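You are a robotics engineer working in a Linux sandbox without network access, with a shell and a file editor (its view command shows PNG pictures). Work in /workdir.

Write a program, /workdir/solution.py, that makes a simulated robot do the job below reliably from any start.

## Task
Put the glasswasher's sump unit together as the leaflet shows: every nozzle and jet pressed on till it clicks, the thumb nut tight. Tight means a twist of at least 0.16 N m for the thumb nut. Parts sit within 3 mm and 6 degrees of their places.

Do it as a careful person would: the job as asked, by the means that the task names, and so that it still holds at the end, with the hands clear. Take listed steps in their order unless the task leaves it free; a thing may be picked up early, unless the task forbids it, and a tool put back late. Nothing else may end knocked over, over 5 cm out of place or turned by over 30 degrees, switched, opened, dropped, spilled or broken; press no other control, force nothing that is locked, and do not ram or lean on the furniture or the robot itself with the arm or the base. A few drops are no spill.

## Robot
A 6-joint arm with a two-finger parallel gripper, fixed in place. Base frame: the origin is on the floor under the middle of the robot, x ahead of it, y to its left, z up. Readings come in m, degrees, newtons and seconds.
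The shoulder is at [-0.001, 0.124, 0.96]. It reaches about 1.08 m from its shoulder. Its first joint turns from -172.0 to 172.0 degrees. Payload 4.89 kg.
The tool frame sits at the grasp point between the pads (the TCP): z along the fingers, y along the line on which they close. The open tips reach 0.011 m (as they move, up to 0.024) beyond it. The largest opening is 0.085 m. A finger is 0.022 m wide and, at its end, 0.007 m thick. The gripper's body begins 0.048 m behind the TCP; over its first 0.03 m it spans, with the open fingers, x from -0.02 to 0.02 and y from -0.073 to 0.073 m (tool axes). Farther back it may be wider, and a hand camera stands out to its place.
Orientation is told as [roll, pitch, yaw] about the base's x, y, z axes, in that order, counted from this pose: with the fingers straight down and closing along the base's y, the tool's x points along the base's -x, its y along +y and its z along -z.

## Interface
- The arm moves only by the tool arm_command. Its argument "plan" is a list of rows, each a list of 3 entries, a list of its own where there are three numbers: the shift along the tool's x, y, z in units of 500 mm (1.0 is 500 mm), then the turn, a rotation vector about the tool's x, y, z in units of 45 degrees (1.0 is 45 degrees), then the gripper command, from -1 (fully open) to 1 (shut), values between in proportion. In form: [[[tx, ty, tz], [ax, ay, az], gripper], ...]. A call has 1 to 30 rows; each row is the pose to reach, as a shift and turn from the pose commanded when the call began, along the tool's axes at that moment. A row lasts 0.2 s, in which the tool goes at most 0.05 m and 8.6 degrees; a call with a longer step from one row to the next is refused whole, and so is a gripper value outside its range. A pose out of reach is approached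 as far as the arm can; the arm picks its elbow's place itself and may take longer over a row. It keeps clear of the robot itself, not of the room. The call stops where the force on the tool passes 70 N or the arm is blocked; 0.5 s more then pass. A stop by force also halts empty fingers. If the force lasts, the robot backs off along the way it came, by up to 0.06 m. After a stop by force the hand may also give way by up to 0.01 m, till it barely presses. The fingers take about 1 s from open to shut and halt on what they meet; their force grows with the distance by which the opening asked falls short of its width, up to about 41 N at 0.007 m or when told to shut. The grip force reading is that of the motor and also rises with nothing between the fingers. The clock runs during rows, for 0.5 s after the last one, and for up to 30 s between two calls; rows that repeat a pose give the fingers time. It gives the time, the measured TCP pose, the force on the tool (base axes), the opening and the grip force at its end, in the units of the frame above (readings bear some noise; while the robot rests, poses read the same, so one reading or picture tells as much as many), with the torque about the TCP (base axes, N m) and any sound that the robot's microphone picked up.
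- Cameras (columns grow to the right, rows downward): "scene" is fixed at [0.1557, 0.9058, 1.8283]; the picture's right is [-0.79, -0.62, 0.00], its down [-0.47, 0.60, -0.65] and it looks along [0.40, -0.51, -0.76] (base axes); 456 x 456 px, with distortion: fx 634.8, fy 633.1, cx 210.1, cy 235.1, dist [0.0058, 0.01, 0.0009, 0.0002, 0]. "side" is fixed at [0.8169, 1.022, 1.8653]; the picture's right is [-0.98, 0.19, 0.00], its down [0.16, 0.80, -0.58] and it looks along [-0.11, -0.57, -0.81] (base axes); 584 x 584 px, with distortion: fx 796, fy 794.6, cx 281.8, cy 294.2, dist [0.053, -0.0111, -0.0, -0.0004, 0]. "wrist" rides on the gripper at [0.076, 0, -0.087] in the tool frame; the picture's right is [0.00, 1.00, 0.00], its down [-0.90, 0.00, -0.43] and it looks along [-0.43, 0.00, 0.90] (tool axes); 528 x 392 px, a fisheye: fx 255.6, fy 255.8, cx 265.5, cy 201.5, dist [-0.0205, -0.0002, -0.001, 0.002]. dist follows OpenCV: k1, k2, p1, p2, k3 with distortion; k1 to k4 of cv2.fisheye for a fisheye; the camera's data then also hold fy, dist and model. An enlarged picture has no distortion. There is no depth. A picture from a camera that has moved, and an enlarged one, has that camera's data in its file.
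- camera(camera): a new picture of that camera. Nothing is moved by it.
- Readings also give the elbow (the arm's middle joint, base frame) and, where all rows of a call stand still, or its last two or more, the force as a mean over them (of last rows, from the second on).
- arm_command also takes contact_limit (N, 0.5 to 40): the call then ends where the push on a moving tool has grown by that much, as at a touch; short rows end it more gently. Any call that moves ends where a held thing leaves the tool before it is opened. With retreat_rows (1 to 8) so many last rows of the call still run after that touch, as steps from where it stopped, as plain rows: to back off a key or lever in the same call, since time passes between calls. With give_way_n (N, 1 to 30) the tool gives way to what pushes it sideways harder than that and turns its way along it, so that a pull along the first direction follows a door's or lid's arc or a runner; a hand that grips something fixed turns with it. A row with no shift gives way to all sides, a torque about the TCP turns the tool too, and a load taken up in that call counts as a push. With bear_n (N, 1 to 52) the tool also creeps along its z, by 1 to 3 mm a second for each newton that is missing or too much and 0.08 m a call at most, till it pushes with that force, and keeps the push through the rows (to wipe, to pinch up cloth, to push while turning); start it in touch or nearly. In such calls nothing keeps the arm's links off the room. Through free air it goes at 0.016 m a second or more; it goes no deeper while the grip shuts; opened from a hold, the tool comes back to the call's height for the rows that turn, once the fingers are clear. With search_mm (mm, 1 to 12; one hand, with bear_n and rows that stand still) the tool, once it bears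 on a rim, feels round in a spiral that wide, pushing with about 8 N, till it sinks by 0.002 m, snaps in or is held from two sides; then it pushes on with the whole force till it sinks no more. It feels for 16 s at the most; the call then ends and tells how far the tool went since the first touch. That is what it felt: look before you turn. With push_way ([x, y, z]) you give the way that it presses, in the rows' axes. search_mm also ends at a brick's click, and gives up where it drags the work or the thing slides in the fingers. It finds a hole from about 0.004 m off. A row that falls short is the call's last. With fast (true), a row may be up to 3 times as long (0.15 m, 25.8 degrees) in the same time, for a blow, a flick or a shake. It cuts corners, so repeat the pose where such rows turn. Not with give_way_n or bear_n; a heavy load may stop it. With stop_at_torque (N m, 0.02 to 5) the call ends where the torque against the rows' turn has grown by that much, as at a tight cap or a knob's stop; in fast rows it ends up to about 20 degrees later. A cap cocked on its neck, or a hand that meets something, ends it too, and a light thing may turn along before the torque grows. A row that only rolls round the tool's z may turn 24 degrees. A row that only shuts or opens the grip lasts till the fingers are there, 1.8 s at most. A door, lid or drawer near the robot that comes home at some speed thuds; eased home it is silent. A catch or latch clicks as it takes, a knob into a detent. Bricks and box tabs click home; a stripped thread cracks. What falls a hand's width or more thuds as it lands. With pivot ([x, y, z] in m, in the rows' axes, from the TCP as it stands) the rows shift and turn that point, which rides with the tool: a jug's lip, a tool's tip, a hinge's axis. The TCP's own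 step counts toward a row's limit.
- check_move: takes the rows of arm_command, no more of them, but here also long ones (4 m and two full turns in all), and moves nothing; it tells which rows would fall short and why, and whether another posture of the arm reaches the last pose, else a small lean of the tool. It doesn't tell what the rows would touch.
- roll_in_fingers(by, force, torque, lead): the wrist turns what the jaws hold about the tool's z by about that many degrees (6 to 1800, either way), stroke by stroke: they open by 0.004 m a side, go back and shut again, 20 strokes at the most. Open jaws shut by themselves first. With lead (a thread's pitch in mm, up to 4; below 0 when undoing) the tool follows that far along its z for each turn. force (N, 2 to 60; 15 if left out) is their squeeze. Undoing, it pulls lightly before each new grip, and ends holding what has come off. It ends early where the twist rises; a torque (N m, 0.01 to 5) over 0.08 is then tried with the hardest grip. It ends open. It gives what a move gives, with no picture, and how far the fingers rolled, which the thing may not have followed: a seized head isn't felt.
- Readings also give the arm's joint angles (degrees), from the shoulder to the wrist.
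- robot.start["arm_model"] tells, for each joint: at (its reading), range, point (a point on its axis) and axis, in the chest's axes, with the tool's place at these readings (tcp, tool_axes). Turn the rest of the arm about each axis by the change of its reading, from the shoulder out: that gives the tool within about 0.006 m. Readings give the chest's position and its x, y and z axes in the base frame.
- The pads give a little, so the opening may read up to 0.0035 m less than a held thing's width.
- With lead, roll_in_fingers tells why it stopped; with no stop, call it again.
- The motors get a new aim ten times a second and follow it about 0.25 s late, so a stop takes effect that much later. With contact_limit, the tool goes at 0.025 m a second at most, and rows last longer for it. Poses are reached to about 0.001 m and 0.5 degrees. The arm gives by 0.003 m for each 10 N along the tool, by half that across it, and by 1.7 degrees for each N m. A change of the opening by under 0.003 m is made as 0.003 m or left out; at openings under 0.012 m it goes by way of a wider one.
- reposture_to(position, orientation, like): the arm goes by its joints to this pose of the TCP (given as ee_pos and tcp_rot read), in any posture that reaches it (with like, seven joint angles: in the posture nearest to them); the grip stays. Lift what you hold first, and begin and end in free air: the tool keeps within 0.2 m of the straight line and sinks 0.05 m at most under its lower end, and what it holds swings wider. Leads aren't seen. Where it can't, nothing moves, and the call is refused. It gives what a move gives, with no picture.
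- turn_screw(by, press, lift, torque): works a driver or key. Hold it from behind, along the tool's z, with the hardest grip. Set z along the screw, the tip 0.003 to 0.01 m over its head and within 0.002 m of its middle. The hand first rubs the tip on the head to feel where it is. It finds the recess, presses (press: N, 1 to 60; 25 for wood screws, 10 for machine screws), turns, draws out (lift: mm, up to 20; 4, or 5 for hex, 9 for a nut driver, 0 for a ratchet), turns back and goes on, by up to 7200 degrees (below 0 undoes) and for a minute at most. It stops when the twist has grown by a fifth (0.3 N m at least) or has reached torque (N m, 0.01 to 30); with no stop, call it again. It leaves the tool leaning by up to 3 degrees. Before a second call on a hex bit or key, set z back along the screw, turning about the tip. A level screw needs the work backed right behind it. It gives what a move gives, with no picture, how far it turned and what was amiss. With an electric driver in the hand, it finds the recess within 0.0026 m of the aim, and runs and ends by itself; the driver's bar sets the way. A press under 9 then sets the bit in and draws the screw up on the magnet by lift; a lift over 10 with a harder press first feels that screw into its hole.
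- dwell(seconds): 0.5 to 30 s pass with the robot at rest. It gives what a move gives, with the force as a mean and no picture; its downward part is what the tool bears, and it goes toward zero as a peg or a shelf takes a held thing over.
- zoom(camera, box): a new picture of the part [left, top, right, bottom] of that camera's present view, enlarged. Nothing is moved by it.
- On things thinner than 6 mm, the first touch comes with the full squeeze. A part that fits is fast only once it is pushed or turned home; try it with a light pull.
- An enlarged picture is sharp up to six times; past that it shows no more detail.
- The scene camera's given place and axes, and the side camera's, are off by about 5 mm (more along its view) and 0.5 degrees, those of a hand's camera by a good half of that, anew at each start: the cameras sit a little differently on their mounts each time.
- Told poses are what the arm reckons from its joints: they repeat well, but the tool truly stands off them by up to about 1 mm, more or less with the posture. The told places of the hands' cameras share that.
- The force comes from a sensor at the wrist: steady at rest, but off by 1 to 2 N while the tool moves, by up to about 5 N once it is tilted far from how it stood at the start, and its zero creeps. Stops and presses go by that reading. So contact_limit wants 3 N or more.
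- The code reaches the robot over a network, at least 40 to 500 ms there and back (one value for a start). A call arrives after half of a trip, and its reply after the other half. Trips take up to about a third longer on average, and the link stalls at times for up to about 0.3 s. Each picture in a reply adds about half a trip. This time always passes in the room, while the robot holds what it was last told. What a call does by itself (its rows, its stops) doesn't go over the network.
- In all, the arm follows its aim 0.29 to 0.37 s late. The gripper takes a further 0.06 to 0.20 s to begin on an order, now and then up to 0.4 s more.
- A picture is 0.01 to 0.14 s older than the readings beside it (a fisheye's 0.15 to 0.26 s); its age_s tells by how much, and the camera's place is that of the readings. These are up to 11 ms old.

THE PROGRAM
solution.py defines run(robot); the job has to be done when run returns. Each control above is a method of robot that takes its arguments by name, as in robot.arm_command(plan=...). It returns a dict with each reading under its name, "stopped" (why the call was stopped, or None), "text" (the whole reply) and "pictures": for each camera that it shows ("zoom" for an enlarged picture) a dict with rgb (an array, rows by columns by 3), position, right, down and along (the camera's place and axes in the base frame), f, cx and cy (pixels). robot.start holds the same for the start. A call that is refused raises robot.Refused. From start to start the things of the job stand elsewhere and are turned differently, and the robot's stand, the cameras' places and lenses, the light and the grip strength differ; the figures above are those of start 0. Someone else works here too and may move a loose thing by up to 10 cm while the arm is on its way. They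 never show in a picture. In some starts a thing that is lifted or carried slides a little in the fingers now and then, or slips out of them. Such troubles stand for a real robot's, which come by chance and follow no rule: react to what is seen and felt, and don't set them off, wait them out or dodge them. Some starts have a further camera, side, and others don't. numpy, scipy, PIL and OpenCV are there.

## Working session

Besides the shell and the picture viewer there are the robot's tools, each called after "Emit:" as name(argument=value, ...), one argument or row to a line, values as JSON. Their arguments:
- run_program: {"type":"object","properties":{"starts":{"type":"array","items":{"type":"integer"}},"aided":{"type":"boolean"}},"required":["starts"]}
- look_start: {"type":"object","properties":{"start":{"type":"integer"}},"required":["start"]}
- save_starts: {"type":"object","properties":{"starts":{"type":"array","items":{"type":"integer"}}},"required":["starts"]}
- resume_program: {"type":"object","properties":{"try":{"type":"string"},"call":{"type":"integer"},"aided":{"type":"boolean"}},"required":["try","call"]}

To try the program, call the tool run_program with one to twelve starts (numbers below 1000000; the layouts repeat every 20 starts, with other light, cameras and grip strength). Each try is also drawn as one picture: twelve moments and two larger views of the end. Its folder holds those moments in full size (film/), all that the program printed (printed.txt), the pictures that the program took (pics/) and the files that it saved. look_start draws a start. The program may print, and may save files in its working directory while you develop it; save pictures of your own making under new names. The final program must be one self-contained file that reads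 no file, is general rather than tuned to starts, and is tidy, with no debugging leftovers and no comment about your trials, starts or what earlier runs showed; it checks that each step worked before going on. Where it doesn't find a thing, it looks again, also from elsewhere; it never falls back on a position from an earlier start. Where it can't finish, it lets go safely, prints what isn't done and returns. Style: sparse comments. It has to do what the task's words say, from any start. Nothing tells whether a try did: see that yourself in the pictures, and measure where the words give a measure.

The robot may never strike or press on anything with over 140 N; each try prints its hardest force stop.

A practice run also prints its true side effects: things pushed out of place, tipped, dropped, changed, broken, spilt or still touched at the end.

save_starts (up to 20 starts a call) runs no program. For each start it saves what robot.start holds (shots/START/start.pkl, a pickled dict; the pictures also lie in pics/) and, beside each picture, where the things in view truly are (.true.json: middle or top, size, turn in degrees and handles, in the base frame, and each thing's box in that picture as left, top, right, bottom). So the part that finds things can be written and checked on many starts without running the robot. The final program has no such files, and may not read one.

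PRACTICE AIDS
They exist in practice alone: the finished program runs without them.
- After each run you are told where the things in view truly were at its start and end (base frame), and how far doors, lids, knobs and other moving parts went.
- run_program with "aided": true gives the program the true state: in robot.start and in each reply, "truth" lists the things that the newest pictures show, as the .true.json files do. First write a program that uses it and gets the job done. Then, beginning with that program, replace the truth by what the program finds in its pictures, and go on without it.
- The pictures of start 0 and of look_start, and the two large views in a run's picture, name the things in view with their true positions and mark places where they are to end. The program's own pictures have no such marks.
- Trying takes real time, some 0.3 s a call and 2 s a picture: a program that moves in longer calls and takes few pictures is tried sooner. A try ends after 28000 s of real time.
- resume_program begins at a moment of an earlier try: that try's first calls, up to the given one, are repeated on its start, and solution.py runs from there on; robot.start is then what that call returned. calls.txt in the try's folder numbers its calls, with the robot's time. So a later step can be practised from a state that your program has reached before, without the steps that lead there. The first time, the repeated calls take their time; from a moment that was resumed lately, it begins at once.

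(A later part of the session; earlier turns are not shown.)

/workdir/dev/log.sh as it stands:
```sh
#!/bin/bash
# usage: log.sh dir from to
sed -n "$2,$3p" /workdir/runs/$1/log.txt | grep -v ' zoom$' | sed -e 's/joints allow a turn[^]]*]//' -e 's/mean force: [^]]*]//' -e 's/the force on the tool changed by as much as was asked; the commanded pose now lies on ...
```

Emit:
run_program(
  starts=[21,22,23,25],
)

```text
start 21: the program ran to its end; ended at 382 s after 254 calls; force stops 0; side effects: arms wash2 is still touched; picture: runs/011_start21/film.png
truly, at the start (base frame, m): sump plate middle [0.704, 0.136, 0.799], turned -88.0 degrees; fine filter middle [0.825, -0.094, 0.744], turned -90.0 degrees; scrap strainer middle [0.825, -0.168, 0.746], turned -90.0 degrees; overflow pipe middle [0.819, -0.232, 0.751], turned -90.0 degrees; bearing ring middle [0.821, 0.35, 0.736], turned -89.0 degrees; wash arm middle [0.733, 0.482, 0.739], turned -179.0 degrees; spacer bush middle [0.552, 0.225, 0.728], turned -87.0 degrees; rinse arm middle [0.734, 0.415, 0.737], turned -179.0 degrees; bearing ring middle [0.746, 0.349, 0.736], turned -89.0 degrees; wash nozzle middle [0.547, -0.154, 0.728], turned 168.0 degrees; wash nozzle middle [0.552, 0.024, 0.728], turned -147.0 degrees; wash nozzle middle [0.547, -0.328, 0.728], turned -59.0 degrees; wash nozzle middle [0.918, -0.295, 0.728], turned -159.0 degrees; rinse jet middle [0.604, -0.331, 0.728], turned 2.0 degrees; rinse jet middle [0.815, -0.358, 0.728], turned 174.0 degrees; rinse jet middle [0.533, -0.015, 0.728], turned -177.0 degrees
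truly, at the end (base frame, m): sump plate middle [0.704, 0.136, 0.799], turned -88.0 degrees; fine filter middle [0.825, -0.094, 0.744], turned -90.0 degrees; scrap strainer middle [0.825, -0.168, 0.746], turned -90.0 degrees; overflow pipe middle [0.819, -0.232, 0.751], turned -90.0 degrees; bearing ring middle [0.821, 0.35, 0.736], turned -89.0 degrees; wash arm middle [0.704, 0.136, 0.813], turned 91.0 degrees; spacer bush middle [0.552, 0.225, 0.728], turned -87.0 degrees; rinse arm middle [0.734, 0.415, 0.737], turned -179.0 degrees; bearing ring middle [0.705, 0.136, 0.797], turned -121.0 degrees; wash nozzle middle [0.703, 0.196, 0.826], turned 167.0 degrees; wash nozzle middle [0.706, 0.076, 0.826], turned 173.0 degrees; wash nozzle middle [0.704, 0.251, 0.855], turned -8.0 degrees; wash nozzle middle [0.707, 0.021, 0.826], turned -127.0 degrees; rinse jet middle [0.604, -0.331, 0.728], turned 2.0 degrees; rinse jet middle [0.815, -0.358, 0.728], turned 174.0 degrees; rinse jet middle [0.533, -0.015, 0.728], turned -177.0 degrees
[(-21.8, 5.7), (-19.1, 5.5), (-17.1, 5.7), (-15.1, 14.6), (-12.9, 14.6), (-9.6, 14.7), (-0.4, 14.5), (8.0, 14.7), (9.9, -0.3), (11.6, -0.4), (14.0, -0.3)]
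Trying again: the wash nozzle didn't click
Trying again: the wash nozzle didn't click
Trying again: the wash nozzle didn't click
Trying again: the wash nozzle didn't click
Not done: the wash nozzle couldn't be fitted

start 22: the program ran to its end; ended at 258 s after 166 calls; force stops 0; side effects: none; picture: runs/011_start22/film.png
truly, at the start (base frame, m): sump plate middle [0.567, 0.034, 0.799], turned -90.0 degrees; fine filter middle [0.675, -0.194, 0.744], turned -90.0 degrees; scrap strainer middle [0.382, -0.293, 0.74], turned -103.0 degrees; overflow pipe middle [0.651, -0.43, 0.745], turned 73.0 degrees; bearing ring middle [0.65, 0.243, 0.736], turned -91.0 degrees; wash arm middle [0.567, 0.379, 0.739], turned 179.0 degrees; spacer bush middle [0.391, 0.006, 0.728], turned -146.0 degrees; rinse arm middle [0.566, 0.311, 0.737], turned 179.0 degrees; bearing ring middle [0.575, 0.244, 0.736], turned -91.0 degrees; wash nozzle middle [0.44, -0.183, 0.734], turned 124.0 degrees; wash nozzle middle [0.581, -0.421, 0.728], turned -37.0 degrees; wash nozzle middle [0.421, 0.064, 0.728], turned -93.0 degrees; wash nozzle middle [0.389, -0.059, 0.728], turned -23.0 degrees; rinse jet middle [0.439, -0.224, 0.734], turned -51.0 degrees; rinse jet middle [0.391, -0.128, 0.728], turned 103.0 degrees; rinse jet middle [0.489, -0.436, 0.728], turned -84.0 degrees
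truly, at the end (base frame, m): sump plate middle [0.567, 0.034, 0.799], turned -90.0 degrees; fine filter middle [0.675, -0.194, 0.744], turned -90.0 degrees; scrap strainer middle [0.382, -0.293, 0.74], turned -103.0 degrees; overflow pipe middle [0.651, -0.43, 0.745], turned 73.0 degrees; bearing ring middle [0.65, 0.243, 0.736], turned -91.0 degrees; wash arm middle [0.567, 0.033, 0.813], turned 90.0 degrees; spacer bush middle [0.391, 0.006, 0.728], turned -146.0 degrees; rinse arm middle [0.566, 0.311, 0.737], turned 179.0 degrees; bearing ring middle [0.567, 0.034, 0.797], turned -118.0 degrees; wash nozzle middle [0.566, -0.081, 0.826], turned 135.0 degrees; wash nozzle middle [0.568, 0.148, 0.827], turned 15.0 degrees; wash nozzle middle [0.567, -0.026, 0.827], turned -81.0 degrees; wash nozzle middle [0.567, 0.093, 0.826], turned 35.0 degrees; rinse jet middle [0.439, -0.224, 0.734], turned -51.0 degrees; rinse jet middle [0.391, -0.128, 0.728], turned 103.0 degrees; rinse jet middle [0.489, -0.436, 0.728], turned -84.0 degrees

start 23: the program ran to its end; ended at 281 s after 160 calls; force stops 0; side effects: none; picture: runs/011_start23/film.png
truly, at the start (base frame, m): sump plate middle [0.617, 0.184, 0.799], turned -90.0 degrees; fine filter middle [0.723, -0.036, 0.744], turned -92.0 degrees; scrap strainer middle [0.721, -0.11, 0.746], turned -92.0 degrees; overflow pipe middle [0.759, -0.261, 0.745], turned -85.0 degrees; bearing ring middle [0.7, 0.402, 0.736], turned -88.0 degrees; wash arm middle [0.619, 0.529, 0.739], turned -172.0 degrees; spacer bush middle [0.46, 0.306, 0.728], turned -68.0 degrees; rinse arm middle [0.612, 0.465, 0.737], turned -178.0 degrees; bearing ring middle [0.625, 0.399, 0.736], turned -88.0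 degrees; wash nozzle middle [0.485, -0.127, 0.734], turned -24.0 degrees; wash nozzle middle [0.774, 0.071, 0.728], turned 9.0 degrees; wash nozzle middle [0.899, -0.082, 0.728], turned 67.0 degrees; wash nozzle middle [0.431, -0.138, 0.728], turned 146.0 degrees; rinse jet middle [0.438, -0.025, 0.728], turned -44.0 degrees; rinse jet middle [0.472, 0.076, 0.728], turned -1.0 degrees; rinse jet middle [0.685, -0.272, 0.728], turned -9.0 degrees
truly, at the end (base frame, m): sump plate middle [0.617, 0.184, 0.799], turned -90.0 degrees; fine filter middle [0.723, -0.036, 0.744], turned -92.0 degrees; scrap strainer middle [0.721, -0.11, 0.746], turned -92.0 degrees; overflow pipe middle [0.759, -0.261, 0.745], turned -85.0 degrees; bearing ring middle [0.7, 0.402, 0.736], turned -88.0 degrees; wash arm middle [0.617, 0.183, 0.813], turned 90.0 degrees; spacer bush middle [0.46, 0.306, 0.728], turned -68.0 degrees; rinse arm middle [0.612, 0.465, 0.737], turned -178.0 degrees; bearing ring middle [0.617, 0.184, 0.797], turned -101.0 degrees; wash nozzle middle [0.617, 0.243, 0.827], turned 6.0 degrees; wash nozzle middle [0.617, 0.123, 0.826], turned 19.0 degrees; wash nozzle middle [0.617, 0.298, 0.826], turned 158.0 degrees; wash nozzle middle [0.617, 0.069, 0.826], turned 147.0 degrees; rinse jet middle [0.438, -0.025, 0.728], turned -44.0 degrees; rinse jet middle [0.472, 0.076, 0.728], turned -1.0 degrees; rinse jet middle [0.685, -0.272, 0.728], turned -9.0 degrees

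start 25: the program ran to its end; ended at 288 s after 198 calls; force stops 0; side effects: arms wash0 is still touched; picture: runs/011_start25/film.png
truly, at the start (base frame, m): sump plate middle [0.667, 0.184, 0.799], turned -90.0 degrees; fine filter middle [0.775, -0.044, 0.744], turned -90.0 degrees; scrap strainer middle [0.637, -0.287, 0.74], turned -122.0 degrees; overflow pipe middle [0.889, -0.261, 0.745], turned 167.0 degrees; bearing ring middle [0.758, 0.405, 0.736], turned -88.0 degrees; wash arm middle [0.669, 0.536, 0.739], turned -178.0 degrees; spacer bush middle [0.82, 0.275, 0.728], turned -159.0 degrees; rinse arm middle [0.671, 0.468, 0.737], turned -178.0 degrees; bearing ring middle [0.683, 0.403, 0.736], turned -88.0 degrees; wash nozzle middle [0.757, -0.275, 0.728], turned 3.0 degrees; wash nozzle middle [0.875, -0.19, 0.728], turned 31.0 degrees; wash nozzle middle [0.491, 0.147, 0.728], turned 10.0 degrees; wash nozzle middle [0.481, -0.242, 0.728], turned 66.0 degrees; rinse jet middle [0.482, -0.126, 0.728], turned 161.0 degrees; rinse jet middle [0.539, -0.294, 0.728], turned -81.0 degrees; rinse jet middle [0.819, 0.188, 0.728], turned -121.0 degrees
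truly, at the end (base frame, m): sump plate middle [0.636, 0.184, 0.799], turned -91.0 degrees; fine filter middle [0.775, -0.044, 0.744], turned -90.0 degrees; scrap strainer middle [0.637, -0.287, 0.74], turned -122.0 degrees; overflow pipe middle [0.889, -0.261, 0.745], turned 167.0 degrees; bearing ring middle [0.758, 0.405, 0.736], turned -88.0 degrees; wash arm middle [0.636, 0.185, 0.813], turned 88.0 degrees; spacer bush middle [0.82, 0.275, 0.728], turned -159.0 degrees; rinse arm middle [0.671, 0.468, 0.737], turned -178.0 degrees; bearing ring middle [0.636, 0.185, 0.797], turned -100.0 degrees; wash nozzle middle [0.632, 0.07, 0.853], turned 31.0 degrees; wash nozzle middle [0.638, 0.245, 0.826], turned 77.0 degrees; wash nozzle middle [0.634, 0.125, 0.826], turned 8.0 degrees; wash nozzle middle [0.481, -0.242, 0.728], turned 66.0 degrees; rinse jet middle [0.482, -0.126, 0.728], turned 161.0 degrees; rinse jet middle [0.539, -0.294, 0.728], turned -81.0 degrees; rinse jet middle [0.819, 0.188, 0.728], turned -121.0 degrees
Trying again: the wash nozzle didn't click
Trying again: the wash nozzle didn't click
Trying again: the wash nozzle didn't click
Trying again: the wash nozzle didn't click
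Not done: the wash nozzle couldn't be fitted
```

```bash
cd /workdir; for s in 21 22; do for n in $(grep -n '# clicked' runs/011_start$s/log.txt | cut -d: -f1 | head -4); do dev/log.sh 011_start$s $((n-6)) $((n+4)) 150 | cut -d' ' -f2- | sed -e 's/^mv //' -e 's/t=[0-9]* //'; echo; done; done
```

```text
2 [705.4 76.3 857.2] [-0.3 0.2 1.7] F [-0.6 0.5 0.5] M [-0.06 -0.11 0.0] w=19.5 | 
11 lim=4 [705.9 76.1 848.5] [-0.3 0.2 1.7] F [0.2 -0.6 1.4] M [0.0 0.01 0.0] w=19.5 |  stopped in row 11: TOUCH
left 3.2
3 [706.9 76.4 844.6] [-0.4 -0.2 1.7] F [-1.0 -1.5 17.1] M [0.01 -0.02 0.0] w=19.5 | 
2 [706.7 76.3 840.2] [-0.2 -0.5 1.7] F [0.2 -2.7 25.3] M [0.08 0.04 0.01] w=20.0 |  heard: snap
3 [706.6 76.3 841.3] [-0.3 0.2 1.7] F [0.5 -0.1 1.1] M [0.02 -0.02 -0.01] w=20.0 | 
clicked 1
1 [706.6 76.4 841.3] [-0.3 0.2 1.7] F [-0.1 0.0 0.5] M [0.03 -0.03 0.0] w=32.0 |  
3 [706.0 76.4 879.9] [-0.3 0.2 1.7] F [0.2 0.2 -0.3] M [-0.01 0.01 -0.03] w=32.0 | 
done q=0.67 at=[706.7 77.5 818.6] d=[1.2 0.8 -0.3] r=[-1.6 0.6 -0.0]

12 lim=4 [701.8 197.5 849.3] [-0.5 0.0 2.2] F [0.0 0.1 1.8] M [0.0 -0.04 0.0] w=19.5 |  stopped in row 11: TOUCH
left 3.7
3 [702.3 197.7 846.5] [-0.4 -0.4 2.2] F [-1.8 0.7 19.5] M [0.01 -0.01 -0.01] w=19.5 | 
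2 [703.1 197.5 842.7] [-0.4 -0.7 2.3] F [-0.9 1.7 29.5] M [-0.01 0.0 0.04] w=19.5 | 
2 [702.8 197.7 838.6] [-0.8 -0.7 2.2] F [0.4 1.0 31.0] M [-0.2 0.07 0.02] w=19.5 |  heard: snap
4 [701.7 197.5 839.7] [-0.6 -0.1 2.3] F [1.5 -1.7 2.5] M [-0.09 -0.07 0.07] w=19.5 | 
clicked 1
1 [701.3 197.9 839.9] [-0.6 -0.1 2.3] F [0.2 -0.6 0.5] M [0.06 0.0 0.0] w=31.7 |  
4 [701.5 198.0 879.9] [-0.6 -0.1 2.3] F [0.1 0.0 0.0] M [0.02 -0.01 -0.02] w=31.7 | 
done q=0.69 at=[701.3 196.4 819.0] d=[-0.4 -0.9 0.1] r=[1.9 1.1 0.0]

3 [709.8 21.4 856.4] [-0.1 0.3 -8.3] F [-0.1 -0.2 0.3] M [0.02 -0.03 0.01] w=19.5 | 
11 lim=4 [709.0 21.5 844.1] [-0.5 -0.1 -7.8] F [-0.3 1.4 4.1] M [0.02 -0.04 0.0] w=19.5 | 
left -0.4
3 [710.7 21.4 839.3] [-0.2 -0.3 -7.7] F [-1.3 4.2 19.4] M [0.13 -0.07 0.0] w=19.5 | 
2 [710.6 21.3 834.1] [-0.1 -0.5 -7.8] F [0.6 3.4 24.6] M [0.2 0.02 -0.04] w=19.5 |  heard: snap
3 [709.4 21.5 836.1] [-0.3 -0.2 -7.9] F [0.1 1.3 3.7] M [0.01 -0.07 -0.05] w=19.5 | 
clicked 1
1 [709.3 21.3 836.1] [-0.3 -0.1 -7.8] F [-0.4 -0.4 0.8] M [0.04 -0.08 -0.01] w=31.2 |  
4 [709.5 21.2 879.6] [-0.4 -0.1 -7.8] F [0.0 0.3 -0.8] M [-0.04 -0.03 -0.02] w=31.2 | 
done q=0.64 at=[709.8 22.6 818.6] d=[0.3 1.5 -0.2] r=[-2.2 0.6 -0.0]

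3 [698.7 252.4 839.7] [-0.3 -0.9 11.6] F [-1.1 1.4 14.1] M [-0.07 -0.11 0.0] w=19.5 | 
2 [699.6 252.0 836.9] [-0.5 -0.9 11.5] F [-1.3 -1.7 24.9] M [-0.15 0.0 -0.05] w=19.5 | 
2 [699.8 251.8 834.0] [-0.6 -1.3 11.6] F [2.0 -1.8 29.0] M [-0.15 0.01 0.01] w=19.5 | 
1 [699.1 251.7 832.4] [-0.9 -1.1 11.7] F [2.1 -2.4 35.1] M [-0.31 0.18 0.04] w=19.5 | 
1 [698.4 251.9 832.0] [-1.2 -1.2 11.7] F [2.7 -4.4 42.2] M [-0.4 0.19 0.08] w=19.5 | 
4 [698.8 251.8 835.3] [-0.4 -0.7 11.6] F [0.3 -2.3 7.4] M [-0.06 -0.03 -0.01] w=19.5 | 
clicked 0
RETRY the wash nozzle didn't click
4 [697.6 252.5 862.2] [-0.2 -0.5 11.6] F [0.1 0.3 -0.9] M [-0.03 0.0 -0.03] w=19.5 | 
4 [728.9 258.1 883.2] [-0.2 -0.5 11.6] F [-0.2 -0.4 -0.2] M [0.05 -0.05 -0.02] w=19.5 | 

3 [566.2 -25.8 856.6] [-0.2 -0.1 0.2] F [0.7 0.0 0.4] M [0.0 0.09 0.01] w=19.5 | 
11 lim=4 [566.8 -26.8 848.6] [0.2 -0.4 0.2] F [0.3 -0.3 1.2] M [-0.03 0.04 -0.01] w=19.5 |  stopped in row 10: TOUCH
left 3.9
3 [566.9 -26.9 844.8] [0.1 -0.6 0.2] F [-0.2 -0.4 21.2] M [0.01 0.12 0.0] w=19.5 | 
2 [567.3 -26.8 839.2] [0.3 -0.7 0.1] F [0.7 -2.6 26.1] M [0.07 0.16 -0.02] w=19.5 |  heard: snap
3 [566.7 -26.7 840.1] [0.1 -0.4 0.0] F [2.2 -1.9 1.8] M [-0.08 0.03 -0.09] w=19.5 | 
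clicked 1
1 [566.1 -25.9 840.1] [0.5 0.0 0.0] F [0.6 0.3 1.7] M [0.01 0.08 0.0] w=31.7 |  
3 [565.9 -25.9 879.2] [0.4 0.0 0.0] F [0.9 0.1 -0.1] M [-0.02 0.11 -0.02] w=31.7 | 
done q=0.64 at=[566.0 -25.7 818.6] d=[0.2 0.6 0.1] r=[-2.4 1.7 -0.0]

3 [567.4 94.9 856.2] [0.2 -0.2 -0.1] F [0.6 0.4 0.6] M [-0.07 0.07 0.0] w=19.5 | 
11 lim=4 [567.3 94.3 848.0] [0.2 -0.2 -0.1] F [0.4 0.7 1.7] M [-0.07 0.05 0.0] w=19.5 |  stopped in row 10: TOUCH
left 3.3
3 [568.5 94.4 843.8] [0.2 -0.5 -0.1] F [-0.3 1.7 18.6] M [-0.08 0.05 0.01] w=19.5 | 
2 [568.3 94.5 839.5] [0.0 -0.8 0.0] F [0.4 2.9 27.4] M [-0.13 0.06 0.03] w=19.8 |  heard: snap
3 [567.4 94.1 840.5] [0.3 -0.2 0.0] F [1.0 2.9 0.9] M [0.01 0.02 0.02] w=19.8 | 
clicked 1
1 [567.4 94.0 840.6] [-0.1 0.1 0.0] F [0.6 -0.5 0.8] M [0.01 0.08 -0.01] w=31.7 |  
3 [567.2 94.3 879.2] [-0.1 0.1 0.0] F [0.5 0.4 0.1] M [-0.06 0.06 -0.03] w=31.7 | 
done q=0.58 at=[567.0 93.1 817.8] d=[-0.0 -1.2 -0.8] r=[1.4 0.9 0.0]

3 [566.7 -82.1 857.1] [1.1 -0.5 -20.2] F [0.6 0.3 0.4] M [-0.03 0.07 -0.02] w=19.5 | 
12 lim=4 [566.5 -82.0 844.3] [1.1 -0.5 -20.2] F [0.7 -0.1 4.0] M [0.03 0.06 -0.01] w=19.5 | 
left -0.1
3 [567.0 -82.0 839.5] [1.1 -0.9 -20.1] F [-0.1 1.1 19.3] M [-0.03 0.09 0.02] w=19.5 | 
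2 [567.1 -82.1 834.1] [1.4 -0.9 -20.3] F [0.9 0.9 26.4] M [0.21 0.02 -0.04] w=19.5 |  heard: snap
3 [566.4 -81.8 836.5] [0.8 -0.6 -19.8] F [0.4 0.0 2.9] M [0.08 0.03 -0.02] w=19.5 | 
clicked 1
1 [566.4 -82.0 836.1] [0.8 -0.6 -19.8] F [0.2 -1.5 2.4] M [0.05 0.05 0.0] w=31.4 |  
4 [566.2 -81.6 879.6] [0.8 -0.6 -19.8] F [0.6 0.4 0.0] M [-0.06 0.07 -0.01] w=31.4 | 
done q=0.55 at=[566.1 -80.3 818.8] d=[-0.4 1.7 0.2] r=[-0.6 0.8 0.0]

2 [566.4 148.9 856.9] [0.5 -0.3 0.0] F [0.3 -0.1 0.6] M [0.01 0.04 -0.01] w=19.5 | 
12 lim=4 [567.4 149.4 844.8] [0.5 -0.4 0.0] F [0.2 0.3 3.1] M [-0.06 0.05 -0.02] w=19.5 | 
left 0.1
3 [568.1 149.1 840.5] [0.6 -0.9 0.5] F [-0.3 0.4 20.9] M [0.03 0.0 -0.01] w=19.5 | 
2 [567.0 149.4 834.2] [0.1 -0.8 0.5] F [0.7 0.0 26.4] M [-0.24 0.15 0.02] w=19.5 |  heard: snap
3 [567.2 149.3 836.2] [0.5 -0.5 0.5] F [0.0 -0.1 4.2] M [-0.06 0.04 -0.03] w=19.5 | 
clicked 1
1 [566.5 149.9 836.0] [0.5 -0.5 0.4] F [0.6 1.8 3.1] M [-0.11 0.07 -0.02] w=31.4 |  
4 [566.4 149.1 879.7] [0.5 -0.5 0.4] F [0.3 0.3 -0.3] M [-0.04 0.04 -0.02] w=31.4 | 
done q=0.62 at=[566.8 147.9 819.7] d=[-0.1 -1.4 1.2] r=[2.7 0.2 0.0]
```

```bash
cd /workdir; for s in 21 22 23; do for n in $(grep -n '# proud' runs/009_start$s/log.txt | cut -d: -f1); do dev/log.sh 009_start$s $((n-16)) $((n+12)) 150 | grep -E 'seat|held|lim=6|proud|snap|mv 1 .*w=31' | cut -d' ' -f2- | sed -e 's/^mv //' -e 's/t=[0-9]* //'; echo; done; done; for n in $(grep -n '# clicked' runs/011_start25/log.txt | cut -d: -f1 | head -3); do dev/log.sh 011_start25 $((n-8)) $((n-1)) 150 | cut -d' ' -f2- | sed -e 's/^mv //' -e 's/t=[0-9]* //'; echo; done
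```

```text
seat q=0.91 at=[704.7 136.8 800.6] d=[0.4 -0.8 0.0] r=[-0.0 -0.0 -0.0]
held q=0.69 at=[0.9 -0.1 25.3] d=[0.5 -0.1 -0.2] r=[-0.1 0.0 -0.0]
10 lim=6 [708.0 76.2 846.9] [-0.5 -0.1 1.8] F [0.0 -0.3 1.6] M [0.0 -0.03 0.0] w=19.5 |  stopped in row 10: TOUCH
1 [708.0 76.2 845.6] [-0.5 -0.1 1.8] F [-0.1 0.3 0.0] M [-0.01 -0.04 0.01] w=31.7 |  
proud 0.1

seat q=0.95 at=[704.3 137.5 800.6] d=[0.0 -0.6 0.0] r=[0.0 -0.0 0.0]
held q=0.74 at=[-0.4 0.1 26.7] d=[0.2 0.1 -0.5] r=[0.0 0.1 0.0]
10 lim=6 [701.8 197.5 848.6] [-0.3 -0.2 2.5] F [0.1 0.1 1.9] M [-0.01 -0.04 0.01] w=19.5 |  stopped in row 10: TOUCH
1 [701.7 197.7 847.8] [-0.3 -0.2 2.5] F [-0.2 0.4 0.7] M [-0.04 -0.06 0.01] w=31.7 |  
proud -0.0

seat q=0.97 at=[704.0 136.3 800.6] d=[0.1 -0.2 0.0] r=[-0.0 -0.0 -0.0]
held q=0.76 at=[7.0 -0.0 27.1] d=[0.2 -0.0 -0.5] r=[-0.1 0.1 0.0]
10 lim=6 [707.6 21.6 846.6] [-0.2 -18.0 -17.1] F [0.3 -0.3 3.1] M [0.04 0.07 0.0] w=20.0 | 
proud -0.0

seat q=0.95 at=[567.0 33.9 800.9] d=[0.4 0.2 -0.0] r=[0.0 0.0 -0.0]
held q=0.76 at=[0.4 -0.1 26.7] d=[0.1 -0.1 0.2] r=[-0.0 0.1 -0.0]
10 lim=6 [568.1 -26.7 848.6] [-0.1 -0.1 -0.2] F [0.8 -0.6 2.3] M [-0.03 0.1 -0.01] w=19.5 |  stopped in row 10: TOUCH
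1 [567.9 -26.6 848.3] [-0.1 -0.1 -0.2] F [0.5 0.7 0.5] M [-0.11 0.06 -0.01] w=31.7 |  
proud 4.0
2 [567.3 -27.9 854.1] [-0.8 -0.8 -10.2] F [0.2 -10.1 25.8] M [-0.21 0.08 -0.01] w=0.0 |  heard: snap

seat q=0.93 at=[566.5 34.2 801.0] d=[-0.4 0.1 0.0] r=[0.0 -0.0 -0.0]
held q=0.64 at=[0.4 -0.3 26.6] d=[0.6 -0.3 0.5] r=[0.1 0.0 -0.0]
10 lim=6 [566.7 94.7 847.8] [-0.1 -0.1 0.7] F [0.7 0.3 1.8] M [-0.01 0.08 -0.02] w=19.5 |  stopped in row 10: TOUCH
1 [566.9 94.6 846.7] [-0.1 -0.1 0.7] F [0.2 -0.1 0.3] M [0.01 0.01 -0.01] w=31.7 |  
proud -0.5

seat q=0.94 at=[567.0 33.0 800.9] d=[0.4 0.4 0.0] r=[-0.0 -0.0 0.0]
held q=0.64 at=[3.8 -0.1 27.5] d=[-0.3 -0.1 -0.3] r=[0.1 0.0 -0.0]
10 lim=6 [568.5 -81.7 847.4] [0.2 -10.3 -28.7] F [0.8 -0.1 5.2] M [0.08 0.13 -0.02] w=19.5 | 
1 [568.5 -81.7 847.5] [0.2 -10.3 -28.6] F [0.8 0.1 0.6] M [-0.02 0.09 -0.03] w=31.4 |  
proud 0.4

seat q=0.92 at=[617.3 184.6 801.1] d=[0.5 0.1 0.0] r=[-0.0 -0.0 0.0]
held q=0.67 at=[-0.3 -0.1 25.7] d=[-0.5 -0.1 -0.3] r=[0.0 0.0 -0.0]
10 lim=6 [617.8 123.7 847.8] [-0.3 -0.2 0.1] F [0.2 -0.7 1.7] M [0.03 0.02 0.01] w=19.5 |  stopped in row 10: TOUCH
1 [617.7 123.7 847.5] [-0.3 -0.2 0.1] F [-0.4 -0.4 0.0] M [0.04 -0.04 0.02] w=31.4 |  
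proud 3.8
2 [617.4 123.6 854.6] [-0.3 -0.4 0.0] F [-0.2 -6.6 18.2] M [-0.1 -0.11 0.0] w=0.0 |  heard: snap

seat q=0.92 at=[616.8 184.8 801.1] d=[0.2 0.4 0.0] r=[0.0 -0.0 -0.0]
held q=0.71 at=[0.4 -0.4 26.0] d=[0.4 -0.4 -0.6] r=[0.5 0.0 -0.0]
10 lim=6 [617.5 244.8 848.0] [0.1 0.2 -0.2] F [-0.9 -0.1 2.2] M [0.0 -0.13 0.01] w=19.5 |  stopped in row 10: TOUCH
1 [617.5 244.8 847.9] [0.1 0.2 -0.2] F [-0.3 -0.5 -0.2] M [0.04 -0.03 0.0] w=31.7 |  
proud -0.4

seat q=0.89 at=[636.9 184.3 800.8] d=[0.5 0.0 0.0] r=[-0.0 -0.0 0.0]
2 [635.0 124.4 874.2] [0.1 -0.1 -1.5] F [-1.3 -0.5 0.6] M [0.08 -0.17 0.02] w=19.5 | 
3 [635.1 124.2 858.2] [0.1 -0.1 -1.5] F [-0.2 0.0 0.6] M [0.01 -0.05 0.02] w=19.5 | 
12 lim=4 [636.1 124.1 851.4] [-0.1 -0.1 -1.5] F [-1.0 -1.8 1.2] M [-0.07 -0.17 0.0] w=19.5 |  stopped in row 8: TOUCH
left 6.1
3 [636.1 123.6 846.3] [-0.3 -0.3 -1.5] F [-2.6 -5.9 17.3] M [-0.07 -0.19 0.02] w=19.5 | 
2 [636.1 123.9 840.7] [-0.2 -0.6 -1.6] F [0.2 -7.4 22.9] M [0.0 -0.08 -0.01] w=19.5 |  heard: snap
3 [635.9 123.6 841.3] [-0.2 -0.1 -1.6] F [0.2 -3.5 2.1] M [-0.06 -0.12 -0.04] w=19.5 | 

seat q=0.96 at=[635.5 184.8 800.8] d=[-0.9 0.5 0.0] r=[0.0 -0.0 -0.0]
2 [637.2 245.1 873.3] [-0.2 0.4 -1.8] F [-1.3 0.5 0.2] M [-0.06 -0.2 -0.01] w=19.5 | 
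3 [637.5 245.0 857.7] [-0.2 0.4 -1.8] F [-0.7 -0.1 0.6] M [0.04 -0.12 0.02] w=19.5 | 
12 lim=4 [637.8 244.9 848.1] [0.0 0.0 -1.3] F [-0.7 -0.9 2.0] M [0.16 -0.15 -0.01] w=19.5 |  stopped in row 11: TOUCH
left 2.7
3 [638.0 245.0 844.0] [-0.1 -0.4 -1.3] F [-0.8 -2.2 15.2] M [-0.11 -0.1 0.01] w=19.5 | 
2 [638.3 245.1 840.3] [-0.3 -0.5 -1.3] F [-2.1 -2.4 26.3] M [-0.05 -0.12 0.01] w=19.9 |  heard: snap
3 [637.5 244.9 841.3] [0.0 0.0 -1.3] F [-0.5 -0.3 0.9] M [0.09 -0.06 0.0] w=19.9 | 

11 lim=4 [635.5 69.1 845.3] [-0.3 -0.2 -1.3] F [-0.5 -0.6 4.7] M [0.12 -0.04 0.01] w=19.5 | 
left 0.2
3 [636.8 67.9 838.7] [-0.2 -0.4 -1.3] F [0.8 -1.0 17.0] M [0.09 0.01 0.01] w=19.5 | 
2 [636.3 68.0 836.7] [-0.2 -0.8 -1.4] F [0.8 -1.3 30.5] M [0.12 -0.08 -0.04] w=19.5 | 
2 [635.0 68.3 833.0] [-0.2 -1.0 -1.4] F [-0.8 -3.6 35.4] M [0.18 -0.19 -0.04] w=19.5 | 
1 [635.2 68.3 832.5] [-0.1 -1.0 -1.2] F [-2.5 -3.0 43.8] M [0.23 -0.08 0.06] w=19.5 | 
1 [635.2 68.3 831.7] [0.0 -1.1 -1.3] F [-2.5 -4.1 52.5] M [0.28 0.0 0.02] w=19.5 | 
4 [636.1 68.1 836.0] [-0.3 -0.3 -1.3] F [0.4 -0.5 7.9] M [0.06 0.02 0.0] w=19.5 | 
```

```bash
cd /workdir && ls -la . src dev runs && wc -l src/*.py && cat src/a_base.py src/b_shapes.py
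```

```text
.:
total 100
drwxr-xr-x  9 agent agent  4096 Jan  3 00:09 .
drwxr-xr-x 22 root  root   4096 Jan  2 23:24 ..
drwxr-xr-x  2 agent agent  4096 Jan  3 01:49 __pycache__
drwxr-xr-x  2 agent agent  4096 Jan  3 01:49 dev
drwxr-xr-x  2 agent agent  4096 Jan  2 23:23 pics
drwxr-xr-x 30 agent agent  4096 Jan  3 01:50 runs
drwxr-xr-x 22 agent agent  4096 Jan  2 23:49 shots
-rw-r--r--  1 agent agent 61555 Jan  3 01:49 solution.py
drwxr-xr-x  2 agent agent  4096 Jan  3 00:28 src
drwxr-xr-x  3 agent agent  4096 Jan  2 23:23 start0

dev:
total 21284
drwxr-xr-x 2 agent agent    4096 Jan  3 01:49 .
drwxr-xr-x 9 agent agent    4096 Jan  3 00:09 ..
-rw-r--r-- 1 agent agent  389605 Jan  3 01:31 a.png
-rw-r--r-- 1 agent agent 2368009 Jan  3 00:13 b.png
-rw-r--r-- 1 agent agent    2112 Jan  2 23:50 base.py
-rwxr-xr-x 1 agent agent      92 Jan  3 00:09 build.sh
-rw-r--r-- 1 agent agent    2125 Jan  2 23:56 geo.py
-rw-r--r-- 1 agent agent    1612 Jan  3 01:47 lib.py
-rwxr-xr-x 1 agent agent     391 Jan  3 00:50 log.sh
-rw-r--r-- 1 agent agent     651 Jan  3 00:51 pics.py
-rw-r--r-- 1 agent agent    2848 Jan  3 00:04 prof.py
-rw-r--r-- 1 agent agent 4100758 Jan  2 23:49 scene0.png
-rw-r--r-- 1 agent agent 2679723 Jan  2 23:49 scene1.png
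-rw-r--r-- 1 agent agent     816 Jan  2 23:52 sheet.py
-rw-r--r-- 1 agent agent 4229198 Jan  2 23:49 side0.png
-rw-r--r-- 1 agent agent 2817464 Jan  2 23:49 side1.png
-rw-r--r-- 1 agent agent    1272 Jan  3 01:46 t.py
-rw-r--r-- 1 agent agent    2767 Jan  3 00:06 t2.py
-rw-r--r-- 1 agent agent     815 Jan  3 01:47 t_grasp.py
-rw-r--r-- 1 agent agent    1115 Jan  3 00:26 t_survey.py
-rw-r--r-- 1 agent agent     823 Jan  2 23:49 truth.py
-rw-r--r-- 1 agent agent    1709 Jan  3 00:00 vis.py
-rw-r--r-- 1 agent agent 3048296 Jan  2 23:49 wrist0.png
-rw-r--r-- 1 agent agent 2056885 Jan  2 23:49 wrist1.png
-rw-r--r-- 1 agent agent    1929 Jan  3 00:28 x_debug.py
-rw-r--r-- 1 agent agent    1369 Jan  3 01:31 x_pos.py
-rw-r--r-- 1 agent agent     745 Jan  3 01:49 x_probe.py
-rw-r--r-- 1 agent agent    1567 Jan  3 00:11 x_survey.py

runs:
total 120
drwxr-xr-x 30 agent agent 4096 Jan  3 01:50 .
drwxr-xr-x  9 agent agent 4096 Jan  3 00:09 ..
drwxr-xr-x  4 agent agent 4096 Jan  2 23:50 002_start0
drwxr-xr-x  4 agent agent 4096 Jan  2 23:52 003_start0
drwxr-xr-x  4 agent agent 4096 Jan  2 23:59 004_start0
drwxr-xr-x  4 agent agent 4096 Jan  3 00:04 005_start0
drwxr-xr-x  4 agent agent 4096 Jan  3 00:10 006_start0
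drwxr-xr-x  4 agent agent 4096 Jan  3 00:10 006_start8
drwxr-xr-x  4 agent agent 4096 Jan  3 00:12 007_start0
drwxr-xr-x  4 agent agent 4096 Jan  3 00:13 007_start21
drwxr-xr-x  4 agent agent 4096 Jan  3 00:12 007_start22
drwxr-xr-x  4 agent agent 4096 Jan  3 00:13 007_start23
drwxr-xr-x  4 agent agent 4096 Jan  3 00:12 007_start25
drwxr-xr-x  4 agent agent 4096 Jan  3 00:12 007_start27
drwxr-xr-x  4 agent agent 4096 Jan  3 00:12 007_start28
drwxr-xr-x  4 agent agent 4096 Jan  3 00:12 007_start33
drwxr-xr-x  4 agent agent 4096 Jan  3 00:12 007_start34
drwxr-xr-x  4 agent agent 4096 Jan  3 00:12 007_start35
drwxr-xr-x  4 agent agent 4096 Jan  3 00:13 007_start37
drwxr-xr-x  4 agent agent 4096 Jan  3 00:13 007_start39
drwxr-xr-x  4 agent agent 4096 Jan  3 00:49 008_start21
drwxr-xr-x  4 agent agent 4096 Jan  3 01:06 009_start21
drwxr-xr-x  4 agent agent 4096 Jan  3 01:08 009_start22
drwxr-xr-x  4 agent agent 4096 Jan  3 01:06 009_start23
drwxr-xr-x  4 agent agent 4096 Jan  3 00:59 009_start25
drwxr-xr-x  4 agent agent 4096 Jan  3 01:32 010_start0
drwxr-xr-x  4 agent agent 4096 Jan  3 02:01 011_start21
drwxr-xr-x  4 agent agent 4096 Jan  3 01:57 011_start22
drwxr-xr-x  4 agent agent 4096 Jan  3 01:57 011_start23
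drwxr-xr-x  4 agent agent 4096 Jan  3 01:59 011_start25

src:
total 80
drwxr-xr-x 2 agent agent  4096 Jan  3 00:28 .
drwxr-xr-x 9 agent agent  4096 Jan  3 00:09 ..
-rw-r--r-- 1 agent agent  1193 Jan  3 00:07 a_base.py
-rw-r--r-- 1 agent agent  7608 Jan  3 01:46 b_shapes.py
-rw-r--r-- 1 agent agent  2627 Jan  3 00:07 c_view.py
-rw-r--r-- 1 agent agent  6890 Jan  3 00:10 d_fit.py
-rw-r--r-- 1 agent agent  6399 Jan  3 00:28 e_room.py
-rw-r--r-- 1 agent agent  5649 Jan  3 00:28 e_spot.py
-rw-r--r-- 1 agent agent  7833 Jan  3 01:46 f_arm.py
-rw-r--r-- 1 agent agent 20682 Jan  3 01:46 g_job.py
   54 src/a_base.py
  162 src/b_shapes.py
   64 src/c_view.py
  127 src/d_fit.py
  134 src/e_room.py
  103 src/e_spot.py
  156 src/f_arm.py
  396 src/g_job.py
 1196 total
"""Assembles the glasswasher's sump unit in the order of its leaflet."""
from dataclasses import dataclass

import cv2
import numpy as np
from scipy import ndimage
from scipy.optimize import least_squares
from scipy.spatial.transform import Rotation

MM = 1e-3
UP = np.array([0.0, 0.0, 1.0])


class Failed(Exception):
    """A step that can't be finished."""


class Retry(Exception):
    """A step that has to begin again with a new look."""


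def unit(v):
    return v / np.maximum(np.linalg.norm(v, axis=-1, keepdims=True), 1e-12)


def turn(vector):
    return Rotation.from_rotvec(vector).as_matrix()


def level(yaw):
    return turn(UP * np.radians(yaw))


def heading(v):
    return np.degrees(np.arctan2(v[1], v[0]))


def wrap(angle, period=360):
    return (angle + period / 2) % period - period / 2


def apart(a, b):
    return float(np.hypot(a[0] - b[0], a[1] - b[1]))


def tilt(axes):
    return float(np.degrees(np.arccos(np.clip(axes[2, 2], -1, 1))))


def hand_axes(yaw, lean=0.0):
    """Fingers down, camera behind them as seen along yaw; lean tips the wrist to the camera's side."""
    return level(yaw) @ turn([0, -np.radians(lean), 0]) @ np.diag([-1.0, 1.0, -1.0])


class Lathe:
    """A solid of revolution: its outline as (radius, height) in mm, about an upright axis at (x, y)."""

    def __init__(self, profile, x=0.0, y=0.0, lowest=0.0):
        self.profile = np.array(profile, float) * MM
        self.origin = np.array([x, y, 0.0]) * MM
        self.lowest = lowest * MM
        cells = np.round(self.profile * 1e4).astype(np.int32)
        body = np.zeros(cells.max(0)[::-1] + 3, np.uint8)
        cv2.fillPoly(body, [cells + [0, 1]], 1)
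        self.body = cv2.erode(body, np.ones((3, 3)))

    def edges(self, eye):
        """Points and tangents of the rims and flanks that are visible from eye."""
        eye = eye - self.origin
        points, tangents = [], []
        for r, z in self.profile:
            if r > 0:
                a = np.linspace(0, 2 * np.pi, int(np.clip(r / MM * 6, 24, 56)), endpoint=False)
                points.append(np.c_[r * np.cos(a), r * np.sin(a), z + 0 * a])
                tangents.append(np.c_[-np.sin(a), np.cos(a), 0 * a])
        for (r0, z0), (r1, z1) in zip(self.profile, self.profile[1:]):
            if z0 - z1 > 3.5 * MM:
                cosine = (r0 + (r1 - r0) * (eye[2] - z0) / (z1 - z0)) / max(np.hypot(*eye[:2]), 1e-9)
                for side in (-1, 1) if abs(cosine) < 0.8 else ():
                    a = np.arctan2(eye[1], eye[0]) + side * np.arccos(cosine)
                    ends = np.outer([r0, r1], [np.cos(a), np.sin(a), 0]) + np.outer([z0, z1], UP)
                    line = np.linspace(*ends, int((z0 - z1) / MM) + 2)[1:-1]
                    points.append(line)
                    tangents.append(np.tile(unit(ends[1] - ends[0]), (len(line), 1)))
        points, tangents = np.vstack(points), np.vstack(tangents)
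        way = points[:, None] + unit(eye - points)[:, None] * np.geomspace(0.5 * MM, 0.1, 48)[:, None]
        rows = np.clip(way[..., 2] * 1e4 + 1.5, 0, self.body.shape[0] - 1).astype(int)
        columns = np.clip(np.hypot(way[..., 0], way[..., 1]) * 1e4 + 0.5, 0, self.body.shape[1] - 1).astype(int)
        visible = ~self.body[rows, columns].any(1) & (points[:, 2] >= self.lowest)
        return points[visible] + self.origin, tangents[visible]


def sleeve(radius, height, lowest=0.0):
    return Lathe([(8.5, 1.2), (8.5, height - 1.25), (9.75, height), (radius - 0.65, height),
                  (radius, height - 0.65), (radius, 0.65)], lowest=lowest)


def peg(x, radius, hole, top):
    return Lathe([(0, top), (hole, top), (radius, top - 1.25), (radius, top - 8), (0, top - 8)], x, lowest=top - 2)


def socket(hole, bore, seat):
    return Lathe([(0, 22), (hole, 22), (bore, 22), (bore, 33.7), (bore + 2, 35.8), (bore + 4.1, 35.6),
                  (bore + 4.5, 18), (0, 18)], *seat[:2] / MM, lowest=20)


PLATE_HALF = (0.105, 0.14)
PLATE_TOP, SOCKET_FLOOR, SOCKET_RIM, SHOULDER, SHAFT_END, SPINDLE_TOP = 0.018, 0.022, 0.036, 0.076, 0.146, 0.158
FILTER_SEAT, PIPE_SEAT = np.array([-0.05, 0.085, 0.0]), np.array([-0.05, -0.085, 0.0])
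FILTER_SOCKET, PIPE_SOCKET = [socket(20.3, 25.6, FILTER_SEAT)], [socket(11.4, 16.6, PIPE_SEAT)]
SPINDLE = [Lathe([(0, 157.6), (3.6, 157.6), (5, 155.8), (5, 146), (6.5, 146), (8, 144.4), (8, 76), (0, 76)],
                 lowest=122)]
PLATE = FILTER_SOCKET + PIPE_SOCKET + SPINDLE
WASH_PEGS, RINSE_PEGS = (-115, -60, 60, 115), (-108, -55, 55, 108)
TRAY_FLOOR, TRAY_RIM, RAIL_TOP = 0.006, 0.014, 0.014
LEAFLET_HALF, LEAFLET_SLOPE = (0.15, 0.21), 52


@dataclass(frozen=True, eq=False)
class Kind:
    """A kind of part. Its colour shows on face, a ring given by two radii and a height in mm.
    The fingers take it where it is width wide, with their tips hold_at above its foot."""
    name: str
    count: int
    colour: str
    face: tuple
    radius: float
    height: float
    width: float
    hold_at: float
    shape: list
    pegs: tuple = ()


PIPE = Kind("overflow pipe", 1, "pitch", (0, 12.5, 50), 0.016, 0.05, 0.032, 0.022,
            [Lathe([(12.5, 0), (12.5, 48.8), (14.8, 50), (16, 47.8), (16, 2)], lowest=1)])
FILTER = Kind("fine filter", 1, "blue", (21.7, 25, 36), 0.025, 0.036, 0.05, 0.018,
              [Lathe([(21.7, 0), (21.7, 34.6), (22.9, 36), (24.95, 35.3), (25, 1.5)], lowest=1)])
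STRAINER = Kind("scrap strainer", 1, "dotted", (6, 25, 26), 0.025, 0.04, 0.012, 0.028,
                [Lathe([(0, 40), (4.8, 40), (6, 38.8), (6, 26), (25, 26), (25, 24), (21, 23), (21, 0), (0, 0)],
                       lowest=25)])
RING = Kind("bearing ring", 2, "white", (9, 16, 5), 0.016, 0.005, 0.032, -0.003, [sleeve(16, 5)])
WASH_ARM = Kind("wash arm", 1, "grey", (9, 20.4, 24.4), 0.0205, 0.0244, 0.041, 0.01,
                [sleeve(20.45, 24.4, 18)] + [peg(x, 5, 3.1, 26.1) for x in WASH_PEGS], WASH_PEGS)
NOZZLE = Kind("wash nozzle", 4, "yellow", (2.9, 9.3, 15), 0.01, 0.016, 0.0195, 0.002,
              [Lathe([(0, 16.2), (2.9, 16.2), (7, 16), (9.65, 12), (9.65, 0), (0, 0)])])
BUSH = Kind("spacer bush", 1, "brass", (9, 13, 16), 0.013, 0.016, 0.026, 0.003, [sleeve(12.95, 16)])
RINSE_ARM = Kind("rinse arm", 1, "white", (9, 15.5, 20), 0.0155, 0.02, 0.031, 0.004,
                 [sleeve(15.5, 20, 14)] + [peg(x, 3.5, 1.6, 22.1) for x in RINSE_PEGS], RINSE_PEGS)
NUT = Kind("thumb nut", 1, "black", (0, 16.4, 19), 0.017, 0.02, 0.033, 0.004,
           [Lathe([(0, 20), (14, 20), (16.6, 16.9), (16.6, 0), (0, 0)])])
JET = Kind("rinse jet", 4, "red", (1.4, 7, 15), 0.0075, 0.016, 0.0145, 0.002,
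           [Lathe([(0, 16.2), (1.4, 16.2), (4.5, 16), (7.2, 12), (7.2, 0), (0, 0)])])
KINDS = (PIPE, FILTER, STRAINER, RING, WASH_ARM, NOZZLE, BUSH, RINSE_ARM, NUT, JET)


@dataclass(frozen=True, eq=False)
class Seat:
    """Where a part goes, in the axes of its carrier (None for the plate).
    The guide is the socket, spindle or peg that takes it, and begins mouth above the seat.
    Till it is pressed or screwed home, the part stands proud of the seat."""
    kind: Kind
    carrier: Kind
    offset: np.ndarray
    mouth: float
    guide: list
    proud: float = 0.0
    yaw: float = 0.0


def on_spindle(kind, height, **more):
    return Seat(kind, None, UP * height, SPINDLE_TOP - height, SPINDLE, **more)


def on_pegs(kind, arm, height):
    return [Seat(kind, arm, np.array([arm.pegs[k] * MM, 0, height]), 0.008, [arm.shape[k + 1]], proud=0.005)
            for k in (1, 2, 0, 3)]


LEAFLET = [Seat(PIPE, None, PIPE_SEAT + UP * SOCKET_FLOOR, 0.014, PIPE_SOCKET),
           Seat(FILTER, None, FILTER_SEAT + UP * SOCKET_FLOOR, 0.014, FILTER_SOCKET),
           Seat(STRAINER, FILTER, UP * 0.012, 0.024, FILTER.shape),
           on_spindle(RING, SHOULDER),
           on_spindle(WASH_ARM, 0.081, yaw=90),
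           *on_pegs(NOZZLE, WASH_ARM, 0.018),
           on_spindle(BUSH, 0.105),
           on_spindle(RINSE_ARM, 0.121),
           on_spindle(RING, 0.141),
           on_spindle(NUT, SHAFT_END, proud=0.008),
           *on_pegs(JET, RINSE_ARM, 0.014)]
THREAD_PITCH, NUT_TORQUE, HARDEST_PRESS = 0.0015, 0.28, 52


@dataclass(eq=False)
class Pose:
    """The middle of a thing's foot, its axes as columns, and the share of its edges that a picture bore out."""
    at: np.ndarray
    axes: np.ndarray
    quality: float = 0.0

    def point(self, offset):
        return self.at + np.asarray(offset) @ self.axes.T

    def shifted(self, offset):
        return Pose(self.point(offset), self.axes, self.quality)



    def raised(self, by):
        return Pose(self.at + UP * by, self.axes, self.quality)

    def __matmul__(self, other):
        return Pose(self.point(other.at), self.axes @ other.axes, other.quality)

    def inverse(self):
        return Pose(-self.at @ self.axes, self.axes.T)
```

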